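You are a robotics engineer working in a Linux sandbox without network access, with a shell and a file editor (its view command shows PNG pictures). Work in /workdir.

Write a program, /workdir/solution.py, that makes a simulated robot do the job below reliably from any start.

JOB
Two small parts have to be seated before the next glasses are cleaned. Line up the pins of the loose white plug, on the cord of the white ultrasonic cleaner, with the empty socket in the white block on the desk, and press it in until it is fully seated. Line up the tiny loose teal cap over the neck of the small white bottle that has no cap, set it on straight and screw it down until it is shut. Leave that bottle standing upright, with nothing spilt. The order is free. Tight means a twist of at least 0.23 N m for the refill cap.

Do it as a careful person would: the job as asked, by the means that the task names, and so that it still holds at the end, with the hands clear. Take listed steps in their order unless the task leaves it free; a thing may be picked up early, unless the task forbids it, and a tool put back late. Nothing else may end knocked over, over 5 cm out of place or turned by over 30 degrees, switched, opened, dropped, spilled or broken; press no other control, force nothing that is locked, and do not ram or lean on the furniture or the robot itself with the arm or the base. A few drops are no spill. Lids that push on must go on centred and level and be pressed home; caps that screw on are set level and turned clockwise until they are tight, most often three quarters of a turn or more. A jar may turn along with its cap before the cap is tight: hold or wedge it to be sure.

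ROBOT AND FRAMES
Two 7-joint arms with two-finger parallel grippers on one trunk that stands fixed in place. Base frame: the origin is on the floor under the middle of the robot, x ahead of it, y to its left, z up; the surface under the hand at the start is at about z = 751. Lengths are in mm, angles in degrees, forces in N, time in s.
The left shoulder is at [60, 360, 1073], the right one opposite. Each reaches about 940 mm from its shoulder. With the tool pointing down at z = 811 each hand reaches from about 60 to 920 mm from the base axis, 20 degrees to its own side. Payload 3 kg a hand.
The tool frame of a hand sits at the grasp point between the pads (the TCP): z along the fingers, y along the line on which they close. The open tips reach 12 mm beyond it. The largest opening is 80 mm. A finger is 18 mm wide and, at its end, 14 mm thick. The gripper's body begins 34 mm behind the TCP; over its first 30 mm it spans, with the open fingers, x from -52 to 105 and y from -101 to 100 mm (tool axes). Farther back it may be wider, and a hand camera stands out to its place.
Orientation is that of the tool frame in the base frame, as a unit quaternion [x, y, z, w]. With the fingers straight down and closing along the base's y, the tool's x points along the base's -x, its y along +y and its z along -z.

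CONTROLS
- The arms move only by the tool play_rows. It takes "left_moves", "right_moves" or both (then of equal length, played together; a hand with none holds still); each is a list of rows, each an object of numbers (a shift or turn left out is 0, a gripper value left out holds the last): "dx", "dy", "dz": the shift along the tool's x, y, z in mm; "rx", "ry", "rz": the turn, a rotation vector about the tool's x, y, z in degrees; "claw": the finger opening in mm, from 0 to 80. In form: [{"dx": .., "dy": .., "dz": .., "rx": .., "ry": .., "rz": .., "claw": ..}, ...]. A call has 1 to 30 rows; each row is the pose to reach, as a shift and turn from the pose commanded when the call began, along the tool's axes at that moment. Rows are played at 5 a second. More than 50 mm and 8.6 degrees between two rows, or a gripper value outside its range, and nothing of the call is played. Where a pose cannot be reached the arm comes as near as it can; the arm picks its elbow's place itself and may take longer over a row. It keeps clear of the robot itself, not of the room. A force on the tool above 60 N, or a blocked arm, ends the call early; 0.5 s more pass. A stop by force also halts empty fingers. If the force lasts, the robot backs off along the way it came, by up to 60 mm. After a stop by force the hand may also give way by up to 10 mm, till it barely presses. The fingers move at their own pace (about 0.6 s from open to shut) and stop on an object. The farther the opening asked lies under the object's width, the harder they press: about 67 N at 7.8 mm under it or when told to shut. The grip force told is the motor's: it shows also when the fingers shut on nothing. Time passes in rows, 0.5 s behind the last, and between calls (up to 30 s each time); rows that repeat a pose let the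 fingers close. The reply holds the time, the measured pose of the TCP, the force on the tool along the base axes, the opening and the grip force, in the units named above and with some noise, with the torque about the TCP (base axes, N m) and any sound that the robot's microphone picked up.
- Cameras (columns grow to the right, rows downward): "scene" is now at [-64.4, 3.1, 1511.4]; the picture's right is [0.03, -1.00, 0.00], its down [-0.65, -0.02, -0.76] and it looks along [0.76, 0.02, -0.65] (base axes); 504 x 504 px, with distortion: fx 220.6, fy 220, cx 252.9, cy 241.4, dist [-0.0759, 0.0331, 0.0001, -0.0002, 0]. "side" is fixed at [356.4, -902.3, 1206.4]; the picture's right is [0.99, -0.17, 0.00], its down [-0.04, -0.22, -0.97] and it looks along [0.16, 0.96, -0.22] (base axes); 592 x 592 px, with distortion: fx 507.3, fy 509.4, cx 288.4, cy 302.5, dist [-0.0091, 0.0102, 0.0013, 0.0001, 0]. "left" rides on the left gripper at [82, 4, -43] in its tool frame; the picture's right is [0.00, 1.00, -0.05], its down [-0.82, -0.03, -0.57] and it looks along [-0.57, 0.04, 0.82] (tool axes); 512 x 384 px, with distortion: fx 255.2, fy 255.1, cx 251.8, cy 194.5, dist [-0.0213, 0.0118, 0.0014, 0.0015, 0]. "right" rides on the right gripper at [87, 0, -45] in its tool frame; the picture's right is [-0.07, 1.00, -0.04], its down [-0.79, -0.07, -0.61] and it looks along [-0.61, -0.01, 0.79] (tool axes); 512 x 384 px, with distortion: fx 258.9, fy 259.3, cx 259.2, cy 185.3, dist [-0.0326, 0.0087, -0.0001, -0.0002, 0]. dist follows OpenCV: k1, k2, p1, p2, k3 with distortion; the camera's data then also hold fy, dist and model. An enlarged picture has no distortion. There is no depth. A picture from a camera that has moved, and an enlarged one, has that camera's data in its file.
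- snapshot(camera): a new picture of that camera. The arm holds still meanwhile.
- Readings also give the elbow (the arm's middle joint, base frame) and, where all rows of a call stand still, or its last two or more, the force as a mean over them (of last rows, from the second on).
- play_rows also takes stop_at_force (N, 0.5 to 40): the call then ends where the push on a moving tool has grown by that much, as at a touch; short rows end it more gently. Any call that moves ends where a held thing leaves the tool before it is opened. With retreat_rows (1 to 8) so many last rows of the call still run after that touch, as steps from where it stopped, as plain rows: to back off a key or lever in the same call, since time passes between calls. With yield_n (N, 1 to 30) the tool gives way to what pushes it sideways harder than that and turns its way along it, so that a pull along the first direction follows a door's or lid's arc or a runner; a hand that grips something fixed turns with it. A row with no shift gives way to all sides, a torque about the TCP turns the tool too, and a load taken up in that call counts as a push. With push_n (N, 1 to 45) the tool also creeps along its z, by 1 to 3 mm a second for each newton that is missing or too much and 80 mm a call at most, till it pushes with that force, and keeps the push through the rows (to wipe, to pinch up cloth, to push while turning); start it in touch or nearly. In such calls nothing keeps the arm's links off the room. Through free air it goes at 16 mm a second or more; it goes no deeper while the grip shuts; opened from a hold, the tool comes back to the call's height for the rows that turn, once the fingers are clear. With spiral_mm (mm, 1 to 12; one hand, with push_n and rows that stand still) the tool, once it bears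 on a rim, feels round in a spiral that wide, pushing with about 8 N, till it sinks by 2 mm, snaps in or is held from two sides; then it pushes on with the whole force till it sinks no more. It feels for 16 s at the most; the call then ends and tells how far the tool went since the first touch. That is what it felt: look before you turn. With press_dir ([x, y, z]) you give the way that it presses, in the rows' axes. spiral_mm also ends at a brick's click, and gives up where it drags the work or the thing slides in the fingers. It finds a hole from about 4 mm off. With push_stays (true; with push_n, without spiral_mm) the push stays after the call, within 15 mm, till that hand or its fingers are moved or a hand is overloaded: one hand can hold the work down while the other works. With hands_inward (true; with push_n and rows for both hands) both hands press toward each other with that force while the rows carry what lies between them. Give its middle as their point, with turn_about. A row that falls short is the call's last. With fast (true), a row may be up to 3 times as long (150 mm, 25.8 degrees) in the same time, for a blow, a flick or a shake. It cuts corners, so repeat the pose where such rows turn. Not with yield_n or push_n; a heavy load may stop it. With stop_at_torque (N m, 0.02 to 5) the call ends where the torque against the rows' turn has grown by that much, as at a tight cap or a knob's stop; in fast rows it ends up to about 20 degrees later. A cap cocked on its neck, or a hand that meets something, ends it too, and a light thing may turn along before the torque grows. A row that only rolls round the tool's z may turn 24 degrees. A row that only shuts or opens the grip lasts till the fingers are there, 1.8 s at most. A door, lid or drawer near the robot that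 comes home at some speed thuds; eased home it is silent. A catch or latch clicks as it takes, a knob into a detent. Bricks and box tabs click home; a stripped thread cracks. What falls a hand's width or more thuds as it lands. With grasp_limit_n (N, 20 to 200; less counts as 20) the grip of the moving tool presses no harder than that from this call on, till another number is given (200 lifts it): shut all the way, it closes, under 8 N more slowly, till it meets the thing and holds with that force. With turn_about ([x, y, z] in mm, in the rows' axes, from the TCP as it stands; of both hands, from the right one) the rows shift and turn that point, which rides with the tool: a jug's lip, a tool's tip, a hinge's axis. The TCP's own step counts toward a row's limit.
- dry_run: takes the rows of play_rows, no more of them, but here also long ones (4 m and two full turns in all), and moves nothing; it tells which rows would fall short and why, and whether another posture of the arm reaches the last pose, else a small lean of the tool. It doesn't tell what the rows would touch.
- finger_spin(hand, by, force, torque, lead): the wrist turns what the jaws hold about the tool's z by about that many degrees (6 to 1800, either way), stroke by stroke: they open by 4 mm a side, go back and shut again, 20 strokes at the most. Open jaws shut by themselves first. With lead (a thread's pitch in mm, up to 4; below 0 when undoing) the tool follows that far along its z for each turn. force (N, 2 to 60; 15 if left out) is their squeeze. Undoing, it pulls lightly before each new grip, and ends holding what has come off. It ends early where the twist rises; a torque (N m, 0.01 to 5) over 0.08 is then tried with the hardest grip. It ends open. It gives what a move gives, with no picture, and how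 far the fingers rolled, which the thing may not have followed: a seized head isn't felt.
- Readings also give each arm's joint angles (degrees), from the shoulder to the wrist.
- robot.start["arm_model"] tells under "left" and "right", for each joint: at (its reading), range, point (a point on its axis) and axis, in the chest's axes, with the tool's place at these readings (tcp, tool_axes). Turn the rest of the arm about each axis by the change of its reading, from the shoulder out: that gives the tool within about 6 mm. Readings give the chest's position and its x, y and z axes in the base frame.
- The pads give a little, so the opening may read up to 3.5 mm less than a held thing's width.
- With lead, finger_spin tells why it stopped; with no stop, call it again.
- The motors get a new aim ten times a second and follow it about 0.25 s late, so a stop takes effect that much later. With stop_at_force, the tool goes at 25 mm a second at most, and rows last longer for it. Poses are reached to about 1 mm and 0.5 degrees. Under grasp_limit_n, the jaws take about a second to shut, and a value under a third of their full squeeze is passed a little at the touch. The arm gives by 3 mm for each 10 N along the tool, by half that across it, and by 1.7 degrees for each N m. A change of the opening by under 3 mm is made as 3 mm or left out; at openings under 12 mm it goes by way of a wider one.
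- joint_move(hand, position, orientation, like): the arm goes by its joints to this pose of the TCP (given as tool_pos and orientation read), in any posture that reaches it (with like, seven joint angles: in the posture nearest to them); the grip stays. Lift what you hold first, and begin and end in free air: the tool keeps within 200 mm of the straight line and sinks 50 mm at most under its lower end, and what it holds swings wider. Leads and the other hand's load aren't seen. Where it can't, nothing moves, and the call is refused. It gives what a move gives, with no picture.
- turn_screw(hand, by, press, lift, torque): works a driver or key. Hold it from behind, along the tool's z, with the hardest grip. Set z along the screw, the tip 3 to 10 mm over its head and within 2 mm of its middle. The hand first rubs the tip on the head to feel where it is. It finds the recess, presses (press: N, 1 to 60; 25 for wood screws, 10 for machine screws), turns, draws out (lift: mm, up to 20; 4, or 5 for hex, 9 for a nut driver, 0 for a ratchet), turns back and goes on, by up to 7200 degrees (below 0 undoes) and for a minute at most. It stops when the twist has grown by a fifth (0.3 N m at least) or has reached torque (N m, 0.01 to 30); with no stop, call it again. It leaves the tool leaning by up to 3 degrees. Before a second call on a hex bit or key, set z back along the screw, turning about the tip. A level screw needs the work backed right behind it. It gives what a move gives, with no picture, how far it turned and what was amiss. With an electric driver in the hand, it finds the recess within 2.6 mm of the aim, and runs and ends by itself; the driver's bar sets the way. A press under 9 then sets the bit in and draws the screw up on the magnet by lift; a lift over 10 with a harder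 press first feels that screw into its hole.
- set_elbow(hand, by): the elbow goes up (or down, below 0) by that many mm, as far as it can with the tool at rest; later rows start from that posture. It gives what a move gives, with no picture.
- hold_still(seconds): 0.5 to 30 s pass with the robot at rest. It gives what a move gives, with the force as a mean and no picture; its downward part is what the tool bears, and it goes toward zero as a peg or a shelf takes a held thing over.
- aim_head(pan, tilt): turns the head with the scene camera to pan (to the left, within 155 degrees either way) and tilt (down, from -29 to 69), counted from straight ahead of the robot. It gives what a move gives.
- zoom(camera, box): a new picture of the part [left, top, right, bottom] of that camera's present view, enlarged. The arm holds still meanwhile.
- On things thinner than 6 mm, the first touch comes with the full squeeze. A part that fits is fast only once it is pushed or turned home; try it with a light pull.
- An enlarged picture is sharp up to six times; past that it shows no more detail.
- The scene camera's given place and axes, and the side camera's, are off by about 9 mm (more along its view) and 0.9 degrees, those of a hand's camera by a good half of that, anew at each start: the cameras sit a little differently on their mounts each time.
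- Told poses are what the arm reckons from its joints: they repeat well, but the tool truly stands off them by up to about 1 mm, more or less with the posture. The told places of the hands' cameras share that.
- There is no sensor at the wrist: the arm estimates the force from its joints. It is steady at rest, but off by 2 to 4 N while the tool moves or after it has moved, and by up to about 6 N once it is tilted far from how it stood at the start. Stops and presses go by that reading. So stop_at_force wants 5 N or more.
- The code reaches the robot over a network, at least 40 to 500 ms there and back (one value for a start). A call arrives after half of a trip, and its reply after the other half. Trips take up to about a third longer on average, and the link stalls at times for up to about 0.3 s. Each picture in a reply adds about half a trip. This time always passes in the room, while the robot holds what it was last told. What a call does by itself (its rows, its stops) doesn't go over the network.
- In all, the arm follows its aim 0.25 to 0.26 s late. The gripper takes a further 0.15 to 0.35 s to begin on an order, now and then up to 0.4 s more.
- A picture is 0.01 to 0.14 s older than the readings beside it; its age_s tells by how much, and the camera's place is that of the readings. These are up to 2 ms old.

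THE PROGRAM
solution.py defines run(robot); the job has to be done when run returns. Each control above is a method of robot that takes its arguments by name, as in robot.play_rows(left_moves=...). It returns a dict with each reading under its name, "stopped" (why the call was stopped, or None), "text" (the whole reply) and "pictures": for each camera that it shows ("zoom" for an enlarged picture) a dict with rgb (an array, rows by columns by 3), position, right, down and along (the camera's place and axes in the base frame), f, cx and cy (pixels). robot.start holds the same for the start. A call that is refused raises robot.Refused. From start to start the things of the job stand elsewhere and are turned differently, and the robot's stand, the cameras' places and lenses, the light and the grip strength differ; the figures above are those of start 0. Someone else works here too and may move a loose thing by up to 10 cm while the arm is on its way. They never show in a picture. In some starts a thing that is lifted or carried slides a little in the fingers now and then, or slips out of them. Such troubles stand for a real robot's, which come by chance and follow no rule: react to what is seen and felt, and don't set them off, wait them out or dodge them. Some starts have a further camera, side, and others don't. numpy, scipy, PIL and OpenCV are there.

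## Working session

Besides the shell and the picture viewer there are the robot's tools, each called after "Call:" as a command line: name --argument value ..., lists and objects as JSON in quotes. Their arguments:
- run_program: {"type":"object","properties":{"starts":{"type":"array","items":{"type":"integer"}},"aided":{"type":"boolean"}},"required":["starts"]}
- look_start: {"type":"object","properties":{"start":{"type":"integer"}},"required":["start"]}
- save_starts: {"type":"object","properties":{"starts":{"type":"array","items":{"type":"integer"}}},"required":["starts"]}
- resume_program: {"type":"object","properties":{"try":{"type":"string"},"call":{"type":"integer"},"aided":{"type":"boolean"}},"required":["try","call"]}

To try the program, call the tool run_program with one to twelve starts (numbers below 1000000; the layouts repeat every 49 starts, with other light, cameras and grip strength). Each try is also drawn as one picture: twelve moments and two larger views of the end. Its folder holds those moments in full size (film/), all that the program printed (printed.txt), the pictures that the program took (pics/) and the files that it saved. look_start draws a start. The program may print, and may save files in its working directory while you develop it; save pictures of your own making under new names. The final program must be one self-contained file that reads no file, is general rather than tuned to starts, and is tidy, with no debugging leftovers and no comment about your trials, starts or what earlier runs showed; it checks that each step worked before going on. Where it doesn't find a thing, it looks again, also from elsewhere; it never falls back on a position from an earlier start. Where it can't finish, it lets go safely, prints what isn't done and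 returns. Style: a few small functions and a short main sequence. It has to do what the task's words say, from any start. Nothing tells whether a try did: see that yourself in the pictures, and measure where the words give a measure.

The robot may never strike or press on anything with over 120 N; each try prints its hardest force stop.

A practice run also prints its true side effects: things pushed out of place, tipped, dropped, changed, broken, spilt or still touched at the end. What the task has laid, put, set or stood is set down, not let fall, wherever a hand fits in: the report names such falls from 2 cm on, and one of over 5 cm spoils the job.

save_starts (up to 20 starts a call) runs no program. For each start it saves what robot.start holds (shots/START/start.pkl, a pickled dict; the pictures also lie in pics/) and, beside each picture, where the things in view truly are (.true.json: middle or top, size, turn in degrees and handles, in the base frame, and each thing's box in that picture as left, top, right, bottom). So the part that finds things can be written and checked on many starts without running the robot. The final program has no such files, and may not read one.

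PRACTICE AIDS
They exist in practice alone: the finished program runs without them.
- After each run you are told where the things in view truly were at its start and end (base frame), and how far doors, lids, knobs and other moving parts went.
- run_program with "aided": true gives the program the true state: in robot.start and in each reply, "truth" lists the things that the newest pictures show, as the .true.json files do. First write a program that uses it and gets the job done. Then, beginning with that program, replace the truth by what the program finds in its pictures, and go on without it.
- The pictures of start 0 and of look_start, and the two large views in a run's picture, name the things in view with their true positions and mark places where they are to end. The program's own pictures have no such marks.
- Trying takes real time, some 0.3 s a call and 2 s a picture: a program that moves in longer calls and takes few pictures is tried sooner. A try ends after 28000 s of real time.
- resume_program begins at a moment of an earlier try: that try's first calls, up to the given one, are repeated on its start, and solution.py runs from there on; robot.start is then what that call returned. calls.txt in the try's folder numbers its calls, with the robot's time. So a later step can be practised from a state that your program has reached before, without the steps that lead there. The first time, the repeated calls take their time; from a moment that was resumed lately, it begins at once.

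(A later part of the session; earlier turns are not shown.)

```bash
cd /workdir && ls -la src dev && wc -l src/*.py && cat src/a_head.py src/b_arm.py
```

```text
dev:
total 92
drwxr-xr-x 2 agent agent 4096 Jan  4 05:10 .
drwxr-xr-x 8 agent agent 4096 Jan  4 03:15 ..
-rw-r--r-- 1 agent agent 4724 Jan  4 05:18 aid.py
-rw-r--r-- 1 agent agent 1298 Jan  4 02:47 base0.py
-rw-r--r-- 1 agent agent 2552 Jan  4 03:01 base1.py
-rw-r--r-- 1 agent agent 1651 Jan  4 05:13 ds.py
-rw-r--r-- 1 agent agent 1889 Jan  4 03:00 kin0.py
-rw-r--r-- 1 agent agent 1581 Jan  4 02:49 layout.py
-rwxr-xr-x 1 agent agent  111 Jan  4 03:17 mk.sh
-rw-r--r-- 1 agent agent  940 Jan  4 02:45 mont.py
-rw-r--r-- 1 agent agent 1442 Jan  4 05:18 off.py
-rw-r--r-- 1 agent agent 1618 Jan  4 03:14 ov.py
-rw-r--r-- 1 agent agent  807 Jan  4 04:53 sum.py
-rw-r--r-- 1 agent agent  256 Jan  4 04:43 t1.py
-rw-r--r-- 1 agent agent 1293 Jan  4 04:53 t2.py
-rw-r--r-- 1 agent agent 4367 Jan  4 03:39 t_cap.py
-rw-r--r-- 1 agent agent 2243 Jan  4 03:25 t_help.py
-rw-r--r-- 1 agent agent 2246 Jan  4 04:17 t_hook.py
-rw-r--r-- 1 agent agent 2051 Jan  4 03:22 t_plug.py
-rw-r--r-- 1 agent agent 3809 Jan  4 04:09 t_two.py
-rw-r--r-- 1 agent agent  950 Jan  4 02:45 truth.py

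src:
total 68
drwxr-xr-x 2 agent agent  4096 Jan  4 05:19 .
drwxr-xr-x 8 agent agent  4096 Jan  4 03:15 ..
-rw-r--r-- 1 agent agent  2365 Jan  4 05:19 a_head.py
-rw-r--r-- 1 agent agent  3545 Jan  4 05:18 b_arm.py
-rw-r--r-- 1 agent agent 13785 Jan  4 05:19 c_move.py
-rw-r--r-- 1 agent agent  3737 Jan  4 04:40 d_view.py
-rw-r--r-- 1 agent agent  5552 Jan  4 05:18 e_fit.py
-rw-r--r-- 1 agent agent  7830 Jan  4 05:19 f_find.py
-rw-r--r-- 1 agent agent  8056 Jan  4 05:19 g_cap.py
-rw-r--r-- 1 agent agent  4634 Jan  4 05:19 h_plug.py
   84 src/a_head.py
   63 src/b_arm.py
  268 src/c_move.py
   83 src/d_view.py
   99 src/e_fit.py
  154 src/f_find.py
  174 src/g_cap.py
   76 src/h_plug.py
 1001 total
"""Screw the cap on the refill bottle and plug in the ultrasonic cleaner.

Lengths are in mm and angles in degrees; a pose is a 4 x 4 matrix in the base frame.
"""
import contextlib
import itertools
from collections import namedtuple

import cv2
import numpy as np
from scipy import ndimage
from scipy.optimize import least_squares
from scipy.spatial.distance import cdist
from scipy.spatial.transform import Rotation
from scipy.stats import binom

UP = np.array([0.0, 0.0, 1.0])
TEAL, WHITE = (-1, 1, 0), (1, 1, -1)
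PLUG_CLAW = 60
CORD_OUTLET = (-165, 292, 16)
RNG = np.random.default_rng(0)
SEEDS = np.array([(-a, 20, a, 110, b, 40, c) for a in (-40, 0, 40) for b in (-90, 0, 90) for c in (-130, 40)], float)

Plan = namedtuple("Plan", "worth arm route postures")
Fit = namedtuple("Fit", "share place")


class Failed(Exception):
    """A step could not be done."""


# ---------------------------------------------------------------- geometry

def unit(v):
    return v / np.maximum(np.linalg.norm(v, axis=-1, keepdims=True), 1e-9)


def length(v):
    return np.linalg.norm(v, axis=-1)


def pose(place=(0, 0, 0), turn=(0, 0, 0)):
    """Pose (or a stack of poses) from a place and a rotation vector."""
    place, turn = np.broadcast_arrays(np.asarray(place, float), np.asarray(turn, float))
    T = np.tile(np.eye(4), place.shape[:-1] + (1, 1))
    T[..., :3, :3] = Rotation.from_rotvec(np.radians(turn)).as_matrix()
    T[..., :3, 3] = place
    return T


def turn_of(T):
    return np.degrees(Rotation.from_matrix(T[..., :3, :3]).as_rotvec())


def inverse(T):
    return np.linalg.inv(T)


def apply(T, points):
    points = np.asarray(points, float)
    if points.ndim == 1:
        return T[..., :3, :3] @ points + T[..., :3, 3]
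    return points @ np.swapaxes(T[..., :3, :3], -1, -2) + T[..., None, :3, 3]


def shifted(T, by):
    return pose(by) @ T


def tool_pose(place, heading, lean=0.0):
    """Fingers down with the camera towards heading, then the fingers swung that way by lean."""
    return pose(place, (0, 0, heading)) @ pose(turn=(0, -lean, 0)) @ pose(turn=(180, 0, 0))


def heading_of(tool):
    return np.degrees(np.arctan2(tool[0, 1], -tool[1, 1]))


def between(A, B, shares):
    """Poses on the straight way from A to B."""
    step = inverse(A) @ B
    return [A @ pose(step[..., :3, 3] * s, turn_of(step) * s) for s in shares]


# ---------------------------------------------------------------- arm model and planning

class Kinematics:
    """One arm as a chain of joints, wrapped in spheres. Works on stacks of postures."""

    def __init__(self, model, chest, camera):
        self.zero = np.array(model["at"])
        self.low, self.high = np.array(model["range"]).T
        self.points = np.array(model["point"]) + chest
        self.axes = unit(np.array(model["axis"]))
        self.cross = np.cross(np.eye(3), self.axes[:, None])
        self.tool = pose(np.array(model["tcp"]) + chest, turn_of(np.array(model["tool_axes"]).T))
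        shoulder, elbow, wrist = self.points[[1, 3, 4]]
        back = self.axes[4] * np.sign(self.axes[4] @ (elbow - wrist))
        forearm = ((0, 0, 58), (0, 65, 62), (70, 88, 42), (130, 80, 42), (190, 40, 62), (250, 0, 65), (320, 0, 68))
        self.links = [(4, wrist + b * back + s * self.axes[5], r) for b, s, r in forearm] + [
            (2, elbow, 95), (2, (shoulder + elbow) / 2, 90),
            (0, shoulder, 125), (0, shoulder - 140 * UP, 90), (0, shoulder - 280 * UP, 105)]
        self.hand = np.array(
            [(0, y, -53, 21) for y in np.linspace(-82, 82, 9)] + [(0, y, -80, 30) for y in np.linspace(-75, 75, 7)]
            + [(-38, y, z, 18) for y in (-12, 12) for z in (-54, -72)]
            + [(*apply(camera, (0, 0, -15)), 22), (60, 0, -78, 16)]
            + [(0, 88, -105, 16), (0, 0, -128, 50), (0, -62, -122, 32), (0, 0, -190, 56), (0, 0, -245, 56)])

    def chain(self, Q):
        """The motion of each link away from the model's posture."""
        a = np.radians(Q - self.zero)[..., None, None]
        R = np.eye(3) + np.sin(a) * self.cross + (1 - np.cos(a)) * (self.cross @ self.cross)
        T = np.tile(np.eye(4), Q.shape + (1, 1))
        T[..., :3, :3] = R
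        T[..., :3, 3] = self.points - np.einsum("bjkl,jl->bjk", R, self.points)
        for j in range(1, 7):
            T[:, j] = T[:, j - 1] @ T[:, j]
        return T

    def solve(self, Q, goals, steps=40):
        """Postures near Q that reach the goals, and which of them do."""
        for _ in range(steps):
            T = self.chain(Q)
            tool = T[:, 6] @ self.tool
            miss = np.c_[(goals[..., :3, 3] - tool[:, :3, 3]) / 300,
                         np.radians(turn_of(goals[..., :3, :3] @ tool[:, :3, :3].swapaxes(1, 2)))]
            axes = np.einsum("bjkl,jl->bjk", T[..., :3, :3], self.axes)
            points = np.einsum("bjkl,jl->bjk", T[..., :3, :3], self.points) + T[..., :3, 3]
            J = np.concatenate([np.cross(axes, tool[:, None, :3, 3] - points) / 300, axes], 2)
            step = np.degrees(J @ np.linalg.solve(J.swapaxes(1, 2) @ J + 1e-3 * np.eye(6), miss[..., None]))[..., 0]
            Q = np.clip(Q + step / np.maximum(1, length(step) / 40)[:, None], self.low + 2, self.high - 2)
        return Q, length(miss) < 2e-3

    def hand_spheres(self, claw):
        """Centres and radii in the tool frame. The fingertips are left out, as they go among the things."""
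        hand = np.array([(0, claw / 2 + 14, -22, 13), (0, -claw / 2 - 14, -22, 13), *self.hand])
        return hand[:, :3], hand[:, 3]

    def spheres(self, Q, claw):
        T, (hand, radii) = self.chain(Q), self.hand_spheres(claw)
        centres = [apply(T[:, 6] @ self.tool, hand)] + [apply(T[:, j], [c]) for j, c, _ in self.links]
        return np.concatenate(centres, 1), np.r_[radii, [r for _, _, r in self.links]]

    def slack(self, Q):
        return np.minimum(Q - self.low, self.high - Q).min(-1)
```

```bash
cd /workdir && cat src/c_move.py
```

```text
class Room:
    """Boxes that the arms keep clear of, in the desk frame.

    That frame lies on the desk under the socket's holes, with x into the socket and y to the left.
    """

    def __init__(self):
        self.desk = None
        self.boxes = {
            "shelf": [(-80, 95, 250), (235, 1000, 320)], "shelf end": [(-80, 68, 234), (235, 95, 320)],
            "shelf leg": [(50, 68, 0), (200, 105, 250)], "block": [(0, -54, 0), (70, 54, 128)],
            "cleaner": [(-252, 290, 0), (-122, 500, 100)], "glasses": [(-52, 229, 0), (-22, 365, 44)],
            "temples": [(-40, 240, 0), (115, 380, 42)],
            "lamp": [(-80, -240, 285), (240, -60, 460)], "monitor": [(70, 400, 320), (170, 1030, 680)],
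            "jug": [(-530, 615, 0), (-245, 940, 150)], "left things": [(-300, 545, 0), (235, 1200, 130)],
            "back": [(130, -400, 0), (400, 1200, 250)], "wall": [(240, -900, 0), (400, 1500, 1500)],
            "side wall": [(-1500, -900, 0), (400, -720, 1500)]}

    def at(self, *point):
        return apply(self.desk, point)

    def note_bottle(self, foot):
        """The bottle is kept as its axis; clearance() adds its radius."""
        x, y, _ = apply(inverse(self.desk), foot)
        self.boxes["bottle"] = [(x, y, 0), (x, y, 90)]

    def clearance(self, centres, radii, skip):
        """For each set of spheres, the least gap to the boxes and the least height over the desk."""
        local = apply(inverse(self.desk), centres).astype(np.float32).T.copy()
        gaps = np.inf
        for name, box in self.boxes.items():
            if name not in skip:
                gap = np.sqrt(sum((v - v.clip(low, high)) ** 2 for v, low, high in zip(local, *np.float32(box))))
                gaps = np.minimum(gaps, gap - 23 * (name == "bottle"))
        return (gaps.T - radii).min(1), (local[2].T - radii).min(1)

    def hides(self, target, eye):
        line = np.linspace(target + unit(eye - target), eye, 100)[None]
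        return self.clearance(line, 0, skip=("glasses", "temples", "jug"))[0][0] <= 0


class Arm:
    """One arm: its readings, its moves and the choice of its postures."""

    def __init__(self, cell, side):
        self.cell, self.side = cell, side
        self.mount = inverse(self.tool) @ cell.lenses[side].pose
        self.kin = Kinematics(cell.state["arm_model"][side], cell.state["chest position"], self.mount)
        self.rest = tool_pose((400, 480 if side == "left" else -480, 1200), 180)

    def read(self, name):
        return np.array(self.cell.state[f"{self.side}_{name}"], float)

    @property
    def tool(self):
        return pose(self.read("tool_pos"), Rotation.from_quat(self.read("orientation")).as_rotvec(degrees=True))

    @property
    def other(self):
        return self.cell.right if self.side == "left" else self.cell.left

    def play(self, steps, claw=None, **options):
        """Play steps given in the tool frame; tells why the call was stopped, if it was."""
        rows = [dict(zip(("dx", "dy", "dz", "rx", "ry", "rz"), map(float, (*T[:3, 3], *turn_of(T))))) for T in steps]
        if claw is not None:
            rows = [dict(row, claw=claw) for row in rows]
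        return self.cell.do("play_rows", **{f"{self.side}_moves": rows}, **options)["stopped"]

    def move(self, goal, pace=40, **options):
        """Go straight to the goal. The last row is short, so that the arm settles exactly."""
        step = inverse(self.tool) @ goal
        way, turn = length(step[:3, 3]), length(turn_of(step))
        count = int(max(way / pace, turn / 8)) + 1
        if count > 28:
            return self.move(between(self.tool, goal, [0.5])[0], pace, **options) or self.move(goal, pace, **options)
        last = 1 / max(way / 2.5, turn / 1.2, 1)
        shares = [*np.linspace(0, 1 - last, count + 1)[1:], 1] if last < 0.5 else [1]
        return self.play(between(np.eye(4), step, shares), **options)

    def settle(self, goal):
        """Go to the goal and take out what error is left."""
        self.move(goal, 20)
        for _ in range(3):
            step = inverse(self.tool) @ goal
            if max(length(step[:3, 3]), length(turn_of(step))) < 0.3:
                break
            self.play([step @ pose((0, 0, -2.5))] * 2 + [step])

    def grip(self, claw, force=200):
        self.play([np.eye(4)], claw, grasp_limit_n=force)
        return self.read("finger_gap")

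    def clearance(self, Q, claw, skip=(), beside=None):
        """For each posture, the least gap to the room and the robot, and the least height over the desk."""
        centres, radii = self.kin.spheres(Q, claw)
        gap, height = self.cell.room.clearance(centres[:, :-3], radii[:-3], skip)
        beside = self.other.read("joint angles") if beside is None else beside
        others, sizes = self.other.kin.spheres(beside[None], 60)
        apart = (cdist(centres.reshape(-1, 3), others[0]) - sizes).min(1).reshape(len(Q), -1)
        own = length(centres[:, :-8, None] - centres[:, None, -4:]) - radii[:-8, None] - radii[-4:]
        return np.minimum(gap, np.minimum((apart - radii).min(1), own.min((1, 2)))), height

    def hand_gaps(self, routes, claw, floor=0, skip=()):
        """For each route (a list of poses), the least gap that the hand alone has at its poses."""
        centres, radii = self.kin.hand_spheres(claw)
        gap, height = self.cell.room.clearance(apply(np.reshape(routes, (-1, 4, 4)), centres), radii, skip)
        return np.minimum(gap, height - floor).reshape(len(routes), -1).min(1)

    def choose(self, routes, claw, merit=0.0, margin=25, least=0, floor=0, skip=(), beside=None):
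        """Of several routes the best that the arm can follow clear of everything, or None."""
        routes, now, gap = np.array(routes), self.read("joint angles"), self.hand_gaps(routes, claw, floor, skip)
        merit = np.broadcast_to(merit, len(routes))
        promise = np.where(gap > least, merit + 2 * np.minimum(gap / margin, 1), -np.inf)
        order, best = np.argsort(-promise)[:min(600, (gap > least).sum())], None
        for batch in (order[k:k + 30] for k in range(0, len(order), 30)):
            if best and best.worth > promise[batch[0]] + 0.3:
                break
            index = np.repeat(batch, len(SEEDS) + 1)
            Q = np.tile([now, *SEEDS], (len(batch), 1))[:, None]
            ease = np.full(len(Q), np.inf)
            for step in range(4 * routes.shape[1] - 3):
                goals, = between(routes[index, step // 4], routes[index, (step + 3) // 4], [step % 4 / 4])
                postures, keep = self.kin.solve(Q[:, -1], goals, 5 if step else 20)
                gap_now, height = self.clearance(postures, claw, skip, beside)
                gap_now = np.minimum(gap_now, height - floor)
                ease = np.minimum(ease, 2 * np.minimum(gap_now / margin, 1) + np.minimum(self.kin.slack(postures) / 20, 1))
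                keep &= gap_now > least
                Q, index, ease = np.concatenate([Q, postures[:, None]], 1)[keep], index[keep], ease[keep]
                if not len(Q):
                    break
            worth = ease + merit[index] - length(Q[:, 1, :5:2]) / 400 - length(Q[:, 1] - now) / 600
            best = best_plan([best] + [Plan(w, self, routes[i], q[1::4]) for w, i, q in zip(worth, index, Q)])
        return best

    def rate(self, ways):
        """For chains of postures: their cost, the way covered along each, and how far it stays within safe gaps."""
        Q = ways.reshape(-1, 7)
        gap, height = np.reshape(self.clearance(Q, self.read("finger_gap")), (2, len(ways), -1))
        places = (self.kin.chain(Q)[:, 6] @ self.kin.tool)[:, :3, 3].reshape(len(ways), -1, 3)
        strides = length(np.gradient(places, axis=1)) + 2 * length(np.gradient(ways, axis=1))
        risk = 60 * np.maximum(0, 1 - gap / 90) ** 3 + 30 * np.maximum(0, 1 - height / 160) ** 2
        run, gap = strides.cumsum(1), np.minimum(gap, height)
        needed = np.minimum(gap[:, :1] + run / 12, gap[:, -1:] + (run[:, -1:] - run) / 12).clip(max=45) - 10
        return (strides * (1 + risk)).sum(1), run, (gap - needed).min(1)

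    def way_to(self, goal):
        """Postures that lead to the goal in short stages, well clear of things and high over the desk."""
        curve = binom.pmf(range(5), 4, np.linspace(0, 1, 60)[:, None])
        best = np.linspace(self.read("joint angles"), goal, 5)
        for spread in (0, 35, 50, 70):
            middle = best
            while spread > 4:
                knots = np.tile(best, (32, 1, 1))
                knots[1:, 1:4] = RNG.normal(middle[1:4], spread, (31, 3, 7)).clip(self.kin.low + 5, self.kin.high - 5)
                cost, _, safety = self.rate(curve @ knots)
                knots = knots[np.argsort(cost - 100 * np.minimum(safety, 0))]
                best, middle, spread = knots[0], knots[:6].mean(0), spread * 0.8
            cost, run, safety = (value[0] for value in self.rate(curve @ best[None]))
            if safety > 0 and (spread or cost < 1.3 * run[-1]):
                stops = np.linspace(0, run[-1], int(run[-1] / 220) + 2)[1:]
                return (curve @ best)[np.searchsorted(run, stops)]
        raise Failed("the arm has no clear way")

    def travel(self, goal):
        """Go to a posture by the joints."""
        for Q in self.way_to(goal):
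            T = self.kin.chain(Q[None])[0, 6] @ self.kin.tool
            if self.cell.do("joint_move", hand=self.side, position=T[:3, 3].tolist(), like=Q.tolist(),
                            orientation=Rotation.from_matrix(T[:3, :3]).as_quat().tolist())["stopped"]:
                raise Failed("the arm met something on its way")

    def park(self):
        if length((self.tool - self.rest)[:3, 3]) > 20:
            begin([self.choose([[self.rest]], 80)])

    def view(self, target, reach):
        """An enlarged picture of what lies within reach of the target."""
        return self.cell.zoom(self.side, self.tool @ self.mount, target, reach)

    def aim(self, target, side, slope, distance, rolls=range(-180, 180, 30)):
        """Point the camera at the target from about that side, slope and distance; tells whether it could."""
        for back, drop, swing in itertools.product((0, 50, 110, 190), (0, 12, -12), (0, 20, -20)):
            camera = pose(target, (side + swing + 90) * UP) @ pose(turn=(drop - slope - 90, 0, 0))
            camera = camera @ pose((0, 0, -distance - back))
            if not self.cell.room.hides(target, camera[:3, 3]):
                routes = [[camera @ pose(turn=roll * UP) @ inverse(self.mount)] for roll in rolls]
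                plan = self.choose(routes, 80, margin=80, least=45, floor=65)
                if plan:
                    self.travel(plan.postures[0])
                    return True
        return False

    def approach(self, goal):
        """Go to the goal gently; on meeting something, go back."""
        start = self.tool
        if self.move(goal, 5, stop_at_force=12):
            self.move(start, 15)
            raise Failed("the hand met something on its way")
        self.settle(goal)

    def take(self, width, force=200):
        if abs(self.grip(0, force) - width) > 3.5:
            raise Failed("the fingers missed what they should take")

    def carry(self, way):
        for goal in way:
            if self.move(goal, 15) or self.read("finger_gap") < 15:
                raise Failed("what the hand carried slipped out or got caught")

    def put_down(self, way):
        """Carry what is held along the way, the last leg of it only till it touches."""
        self.carry(way[:-1])
        self.move(way[-1], 5, stop_at_force=7)

    def withdraw(self, claw, way):
        """Let go and draw back along the fingers."""
        self.grip(claw)
        self.move(self.tool @ pose((0, 0, -way)), 15)


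def best_plan(plans):
    return max(filter(None, plans), key=lambda plan: plan.worth, default=None)


def begin(plans):
    """Bring an arm to the start of the best of the plans."""
    plan = best_plan(plans)
    if plan is None:
        raise Failed("no arm can get there")
    plan.arm.other.park()
    plan.arm.travel(plan.postures[0])
    return plan


class Cell:
    """The robot with its newest readings, and the room."""

    def __init__(self, robot):
        self.robot, self.state, self.room = robot, dict(robot.start), Room()
        self.lenses = {name: View(picture) for name, picture in robot.start["pictures"].items()}
        self.corrections = {name: np.eye(4) for name in self.lenses}
        self.arms = self.left, self.right = Arm(self, "left"), Arm(self, "right")

    def do(self, control, **arguments):
        try:
            reply = getattr(self.robot, control)(**arguments)
        except self.robot.Refused as refusal:
            raise Failed(f"{control} was refused: {refusal}") from None
        self.state.update(reply)
        return reply

    def turn_head(self, pan, tilt):
        self.do("aim_head", pan=pan, tilt=tilt)
        self.lenses["scene"] = View(self.do("snapshot", camera="scene")["pictures"]["scene"])

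    def view(self, target, reach):
        """An enlarged picture from the head of what lies within reach of the target."""
        return self.zoom("scene", self.lenses["scene"].pose, target, reach)

    def zoom(self, camera, place, target, reach):
        lens = self.lenses[camera]
        x, y, depth = apply(inverse(place @ self.corrections[camera]), target)
        half = lens.size * min(0.5, reach * lens.focal / depth / lens.size[1])
        middle = np.clip(lens.middle + lens.focal * np.array([x, y]) / depth, half, lens.size - half)
        box = [int(v) for v in (*(middle - half), *(middle + half))]
        return View(self.do("zoom", camera=camera, box=box)["pictures"]["zoom"], self.corrections[camera])
```

```bash
cd /workdir && cat src/d_view.py src/e_fit.py
```

```text
# ---------------------------------------------------------------- pictures

class View:
    """A picture with its camera."""

    def __init__(self, picture, correction=np.eye(4)):
        self.rgb = cv2.GaussianBlur(np.asarray(picture["rgb"], np.float32), (0, 0), 1)
        axes = np.array([picture[name] for name in ("right", "down", "along")]).T
        self.pose = pose(picture["position"], turn_of(axes)) @ correction
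        self.focal, self.middle = picture["f"], np.array([picture["cx"], picture["cy"]])
        self.size = np.array(self.rgb.shape[1::-1])
        self.tones = 3 * self.rgb - 2 * self.rgb.mean(2, keepdims=True)

    def project(self, points):
        local = apply(inverse(self.pose), points)
        return self.middle + self.focal * local[..., :2] / local[..., 2:]

    def rays(self, pixels):
        return unit(np.insert(pixels - self.middle, 2, self.focal, -1)) @ self.pose[:3, :3].T

    def on_level(self, pixels, height):
        eye, rays = self.pose[:3, 3], self.rays(pixels)
        return eye + rays * (height - eye[2]) / rays[..., 2:]

    def scale(self, point):
        """Pixels to the mm at that point."""
        return self.focal / apply(inverse(self.pose), point)[..., 2]

    def disc(self, height, width):
        """A filter kernel of that width in mm, for things at that height in the middle of the picture."""
        size = int(width * self.scale(self.on_level(self.size / 2, height))) | 1
        return cv2.getStructuringElement(cv2.MORPH_ELLIPSE, (size, size))


def circle(radius, height=0.0):
    angles = np.linspace(0, 2 * np.pi, 48, endpoint=False)
    return np.c_[radius * np.cos(angles), radius * np.sin(angles), np.full(48, height)]


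def sample(image, pixels):
    return cv2.remap(image, pixels.astype(np.float32), None, cv2.INTER_LINEAR, borderMode=cv2.BORDER_REPLICATE)


def find_holes(view, height):
    """Pixels of the socket's left and right hole: a pair of black dots on a wide, light ground."""
    grey = view.rgb.mean(2)
    ground = cv2.morphologyEx(grey, cv2.MORPH_CLOSE, view.disc(height, 10))
    dark = 0.65 - grey / (ground + 1)
    labels, count = ndimage.label(dark > 0)
    dots = np.reshape(ndimage.center_of_mass(dark, labels, range(1, count + 1)), (-1, 2))[:, ::-1]
    places = view.on_level(dots, height)
    best, found = 0.45, None
    for pair in np.argwhere(length(places[:, None] - places - (0, 19, 0)) < 6):
        around = places[pair].mean(0) + np.r_[circle(3), circle(19)][:, ::-1]
        light = sample(grey, view.project(around[None]))
        contrast = (light.min() - sample(grey, dots[None, pair]).max()) / (light.max() + 10)
        if contrast > best:
            best, found = contrast, dots[pair]
    return found


def calibrate(sights, desk):
    """From sights of the holes (camera, view, pixels): the desk frame and how each camera really sits."""
    spreads = {"scene": [5, 5, 11, 0.6, 0.6, 0.6], "left": [3, 3, 7, 0.3, 0.3, 0.3], "right": [3, 3, 7, 0.3, 0.3, 0.3]}

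    def unpack(x):
        errors = x[4:].reshape(3, 6) * list(spreads.values())
        return desk @ pose(x[:3], x[3] * UP), dict(zip(spreads, pose(errors[:, :3], errors[:, 3:])))

    def misses(x):
        frame, corrections = unpack(x)
        holes, found = apply(frame, [(0, 9.5, 80), (0, -9.5, 80)]), [x[4:]]
        for camera, view, pixels in sights:
            local = apply(inverse(view.pose @ corrections[camera]), holes)
            a, b = (pixels - view.middle) * local[:, 2:] / view.focal - local[:, :2]
            found += [(a + b) / 0.8, (a - b) * view.scale(holes[0]) / 0.15]
        return np.concatenate(found)

    r = least_squares(misses, np.zeros(22), loss="soft_l1", f_scale=2)
    calibrate.r = r
    return unpack(r.x)


# ---------------------------------------------------------------- shapes and their outlines

def turned(*profile):
    """Points of a body of revolution, from pairs of radius and height."""
    return np.concatenate([circle(*ring) for ring in profile])


def rounded_box(size, radius):
    ball = unit(np.array(list(itertools.product((-1, -0.4, -0.01, 0.01, 0.4, 1), repeat=3))))
    return np.sign(ball) * (np.array(size) / 2 - radius) + radius * ball


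# A shape is a list of convex parts. The origin is under the cap and the bottle, and in the plug's middle.
CAP = [turned((12.2, 0), (12.2, 14), (11.4, 15.2))]
BOTTLE = [turned((19.5, 0), (22.1, 2.6), (22.1, 75.5), (19, 84.3), (9.7, 91)), turned((9.7, 90), (9.7, 104))]
PLUG = [rounded_box((35, 39, 23), 4), apply(pose(2 * UP, (90, 0, 0)), turned((5.2, 18.5), (5.2, 34))),
        *(turned((2.3, -11), (2.3, -29), (1.1, -31)) + (x, 0, 0) for x in (-9.5, 9.5))]


def outline(shape, place, view):
    """Points on the shape's silhouette, their pixels, and the outward directions there in the picture."""
    points, normals, hulls = [], [], []
    for part in shape:
        part = apply(place, part)
        ring = cv2.convexHull(view.project(part).astype(np.float32), returnPoints=False)[:, 0]
        corners = part[np.r_[ring, ring[0]]]
        pixels = view.project(corners)
        sides = np.diff(pixels, axis=0)
        outward = unit(sides[:, ::-1] * (1, -1))
        run = np.r_[0, length(sides).cumsum()]
        stops = np.arange(0, run[-1], view.scale(place[:3, 3]))
        points.append(np.array([np.interp(stops, run, values) for values in corners.T]).T)
        normals.append(outward[np.searchsorted(run, stops, "right") - 1])
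        hulls.append((outward, (outward * pixels[1:]).sum(1)))
    points, normals = np.concatenate(points), np.concatenate(normals)
    pixels = view.project(points)
    shown = ((pixels > 5) & (pixels < view.size - 5)).all(1)
    for outward, levels in hulls:
        shown &= (pixels @ outward.T - levels).max(1) > -0.1
    return points[shown], pixels[shown], normals[shown]


def edges(shape, place, view, reach):
    """For each outline point: how a change of pose moves it, the way to the nearby edge, its blur and its strength."""
    points, pixels, normals = outline(shape, place, view)
    if not len(points):
        return np.zeros((0, 9))
    ways, scale = np.linspace(-reach, reach, 31), view.scale(points)[:, None]
    line = pixels[:, None] + (ways * scale)[..., None] * normals[:, None]
    ahead, behind = (sample(view.tones, line + side * normals[:, None]) for side in (1.5, -1.5))
    change = length(ahead - behind) / (length(ahead + behind).mean(1, keepdims=True) + 100)
    odds = (change * np.exp(-(ways / reach) ** 2) + 1e-4) ** 4
    odds /= odds.sum(1, keepdims=True)
    way = odds @ ways
    rays = view.rays(pixels) @ view.pose[:3, :3]
    across = np.c_[normals, -(normals * rays[:, :2]).sum(1) / rays[:, 2]] @ view.pose[:3, :3].T @ place[:3, :3]
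    swing = np.radians(np.cross(apply(inverse(place), points), across))
    return np.c_[across, swing, way, odds @ ways ** 2 - way ** 2, np.tanh(change.max(1) / 0.04) ** 2]


def fit(shape, place, views, freedom, reaches=(8, 6, 4, 3, 2, 1.5, 1, 1, 0.7)):
    """Move the shape till its outline lies on edges. Gives the share of it that does, and the pose.

    freedom tells how far it may shift along and turn about each of its axes in one round.
    """
    for reach in reaches:
        found = np.concatenate([edges(shape, place, view, reach) for view in views])
        J, (way, blur, strength) = found[:, :6] * freedom, found[:, 6:].T
        weighted = J.T * strength / (blur + way ** 2 + (reach / 3) ** 2) / 5
        step = np.linalg.solve(weighted @ J + np.eye(6), weighted @ way) * freedom
        place = place @ pose(step[:3], step[3:])
    return Fit((strength * (abs(way) < reach / 2)).sum() / (len(way) + 1), place)


def best_fit(fits):
    return max(fits, key=lambda found: found.share)


def whiteness(view, plug):
    """For each pixel, how much more its colour is like the plug's body than like the surroundings."""
    body = np.zeros(view.rgb.shape[:2], np.uint8)
    cv2.fillConvexPoly(body, cv2.convexHull(view.project(apply(plug, PLUG[0] * 0.93)).astype(np.int32)), 1)
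    red, green, blue = np.log(view.rgb + 10).reshape(-1, 3).T
    bins = np.clip([(red + green) * 7 - 40, (red - green) * 40 + 20, (blue - green) * 40 + 20], 0, 39).astype(int)
    bins = np.ravel_multi_index(bins, (40,) * 3).reshape(body.shape)
    inside, outside = (np.bincount(bins[part], minlength=40 ** 3).reshape((40,) * 3) / part.sum() for part in (body > 0, body == 0))
    inside = np.maximum.accumulate(ndimage.gaussian_filter(inside, 0.8), axis=0)
    return (inside / (inside + 2 * ndimage.gaussian_filter(outside, 0.8) + 1e-5)).ravel()[bins].astype(np.float32)


def blobs(view, colour, height, narrow, wide):
    """Places at that height where a patch between two widths stands out by that colour, the strongest first."""
    signal = cv2.morphologyEx(np.log(view.rgb + 25) @ np.float32(colour), cv2.MORPH_OPEN, view.disc(height, narrow))
    ring = [np.roll(signal, step, (0, 1)) for step in circle(len(view.disc(height, wide)) / 2)[::2, :2].astype(int)]
    peaks = cv2.GaussianBlur(signal - np.sort(ring, axis=0)[18], view.disc(height, 2 * narrow).shape, 0)
    rows, columns = np.nonzero((peaks == cv2.dilate(peaks, view.disc(height, 3 * narrow))) & (peaks > 0.03))
    return view.on_level(np.c_[columns, rows][np.argsort(-peaks[rows, columns])], height)
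```

```bash
cd /workdir && cat src/f_find.py
```

```text
# ---------------------------------------------------------------- finding things

def survey(cell):
    """Find the socket, and with it the desk frame and the true seats of the cameras."""
    for arm in cell.arms:
        arm.move(arm.rest)
    height = 751 + 80
    for pan, y in ((0, -170), (-20, -400), (10, 100)):
        cell.turn_head(pan, 45)
        view = cell.view((870, y, height), 260)
        holes = find_holes(view, height)
        if holes is not None:
            break
    else:
        raise Failed("the socket was not found")
    sights = [("scene", view, holes)]
    cell.room.desk = pose(view.on_level(holes, height).mean(0) - 80 * UP)
    cell.room.boxes["unknown"] = [(-620, -80, 0), (-220, 600, 110)]
    for arm in (cell.right, cell.left):
        for side, slope, distance, roll in ((180, 35, 400, 180), (180, 22, 250, 180), (205, 35, 260, 260),
                                            (155, 35, 260, 100), (180, 45, 230, 20)):
            target = cell.room.at(0, 0, 80)
            if arm.aim(target, side, slope, distance, (roll, roll - 30, roll + 30)):
                view = arm.view(target, 70)
                holes = find_holes(view, target[2])
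                if holes is not None:
                    sights.append((arm.side, view, holes))
                    cell.room.desk, corrections = calibrate(sights, cell.room.desk)
        arm.park()
        if sum(sight[0] == arm.side for sight in sights) < 2:
            raise Failed("the socket could not be seen from near by")
    cell.corrections = corrections
    cell.turn_head(0, 45)


def spots(cell, low, high, colour, height, narrow, wide):
    """Where a thing may be in a part of the desk, with the camera that shows it: the head's, then a hand's."""
    room, low, high = cell.room, np.array(low), np.array(high)
    middle = room.at(*(low + high) / 2, height)
    for arm in cell.arms:
        arm.park()
    for camera, side in ((cell, None), (cell.right, 250), (cell.right, 130)):
        if side is None or camera.aim(middle, side, 60, 420):
            view = camera.view(middle, max(high - low) / 2)
            places = blobs(view, colour, middle[2], narrow, wide)
            local = apply(inverse(room.desk), places)[:, :2]
            places = places[((local > low) & (local < high)).all(1)]
            yield from [(camera, place) for place in places if not room.hides(place, view.pose[:3, 3])][:3]


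def measure(camera, shape, foot, rise=4):
    """The fit of an upright thing that stands near that point; rise is how far its height may be off."""
    height = shape[-1][:, 2].max()
    view = camera.view(foot + height / 2 * UP, 35 + height / 2.5)
    place = fit(shape, pose(foot), [view], (8, 8, 0, 0, 0, 0), (18, 14, 10, 7, 5)).place
    return fit(shape, place, [view], (4, 4, rise, 0, 0, 0), (4, 3, 2, 1.5, 1.5, 1.2, 1.2, 1.2))


def find_bottle(cell):
    """The foot of the bottle that stands in front of the cleaner, and whether the cap is on it."""
    for name in ("unknown", "bottle"):
        cell.room.boxes.pop(name, None)
    for camera, place in spots(cell, (-630, -100), (-210, 610), WHITE, 78, 20, 70):
        share, place = measure(camera, BOTTLE, place - 78 * UP, rise=0)
        if share > 0.65:
            foot = place[:3, 3]
            cell.room.note_bottle(foot)
            view = camera.view(foot + 90 * UP, 60)
            top, body = np.log(sample(view.rgb, view.project(foot + np.outer((104, 50), UP))[None])[0] + 25) @ TEAL
            return foot, top - body > 0.15
    raise Failed("no standing bottle was found")


def fit_cap(views, middle):
    """The pose of the loose cap, whichever way up it lies. Its open end shows a rim around a hollow."""
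    guesses = [pose(middle, spin * UP) @ pose(turn=(tip, 0, 0)) for spin, tip in ((0, 0), (0, 90), (60, 90), (120, 90))]
    share, cap = best_fit(fit(CAP, guess @ pose(-7.6 * UP), views, (5, 5, 5, 10, 10, 0), (14, 10, 7, 5, 4, 3, 2, 1.5, 1.5, 1.5))
                          for guess in guesses)
    ends = (cap, cap @ pose(15.2 * UP, (180, 0, 0)))
    view, k = min(itertools.product(views, (0, 1)), key=lambda pair: unit(pair[0].pose[:3, 3] - middle) @ ends[pair[1]][:3, 2])
    rim, inside = sample(view.rgb[..., 1], view.project(apply(ends[k], np.array([circle(10.8), circle(8)]))))
    fit_cap.hollow = abs(rim - inside).mean() / rim.mean()
    return Fit(share, ends[k] if abs(rim - inside).mean() > 0.12 * rim.mean() else ends[1 - k])


def find_cap(cell):
    arm = cell.right
    for _, place in spots(cell, (-630, -200), (-100, 610), TEAL, 10, 12, 45):
        views = [arm.view(place, 40) for side in (235, 180, 125) if arm.aim(place, side, 45, 260)]
        if len(views) > 1:
            share, cap = fit_cap(views, place)
            if share > 0.7:
                return cap
    raise Failed("the cap was not found")


def confirm(arm, shape, foot, slack):
    """The exact foot of a thing, by a look from the hand just before it is touched."""
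    share, place = measure(arm, shape, foot)
    if share < 0.6 or length(place[:3, 3] - foot) > slack:
        raise Failed("a thing is no longer where it was seen")
    return place[:3, 3]


def fit_plug(views, middle, desk_height):
    """The plug's pose: first its body, then the side with the cord and the face with the pins."""
    free, fine = (5, 5, 5, 10, 10, 10), (5, 4, 3, 2, 2, 1.5, 1.2, 1.2)
    turns = Rotation.random(40, random_state=RNG).as_rotvec(degrees=True)
    body = best_fit(fit(PLUG[:1], pose(RNG.normal(middle, 5), turn), views, free, (12, 9, 9, 6, 4, 4, 2, 1.2)) for turn in turns)
    for _ in range(25):
        body = best_fit([body, fit(PLUG[:1], body.place @ pose(RNG.normal(0, 2, 3), RNG.normal(0, 12, 3)), views, free, fine)])
    white = [whiteness(view, body.place) for view in views]
    options = []
    for spin, flip in itertools.product((0, 90, 180, 270), (0, 180)):
        share, place = fit(PLUG, body.place @ pose(turn=spin * UP) @ pose(turn=(0, flip, 0)), views, free, fine[2:])
        sleeve = apply(place, [(0, -y, 2) for y in range(27, 39)])
        cord = np.mean([sample(w, view.project(sleeve[None])) for view, w in zip(views, white)])
        lowest = apply(place, np.concatenate(PLUG))[:, 2].min() - desk_height - 1
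        options.append(Fit(share + cord / 4 + place[2, 2] / 20 - max(0, abs(lowest) - 4) / 60, place))
    fit_plug.options = options
    return best_fit(options)


def trace_cord(room, views, plug):
    """Points of the cord that stand off the desk near the plug: those that look white and thin from all sides."""
    grid = np.mgrid[-130:130:3, -130:130:3, 9:140:3].reshape(3, -1, 44).transpose(1, 2, 0)
    grid = grid + (*plug[:2, 3], room.desk[2, 3])
    votes = 0
    for view in views:
        white = cv2.dilate(cv2.medianBlur(whiteness(view, plug), 5), np.ones((3, 3)))
        vote = np.clip(white * 6 - 1.5, -1.5, 1)
        vote[cv2.dilate(cv2.erode(vote, view.disc(plug[2, 3], 16)), view.disc(plug[2, 3], 26)) > 0] = 0
        vote[[0, -1]] = vote[:, [0, -1]] = 0
        votes = votes + sample(vote, view.project(grid))
    points = grid[votes > 2.2]
    return points[length(points - plug[:3, 3]) > 36]


def find_plug(cell):
    """The pose of the loose plug and points of its cord."""
    arm, room = cell.right, cell.room
    for _, place in spots(cell, (-420, -80), (90, 340), WHITE, 28, 16, 70):
        near, wide = [], []
        for side, slope in ((250, 45), (190, 75), (185, 40), (125, 50)):
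            if arm.aim(place, side, slope, 250):
                near.append(arm.view(place, 60))
                wide.append(arm.view(place + 25 * UP, 140))
        if len(near) > 1:
            share, plug = fit_plug(near, place, room.desk[2, 3])
            if share > 0.85:
                return plug, trace_cord(room, wide, plug)
    raise Failed("the plug was not found")
```

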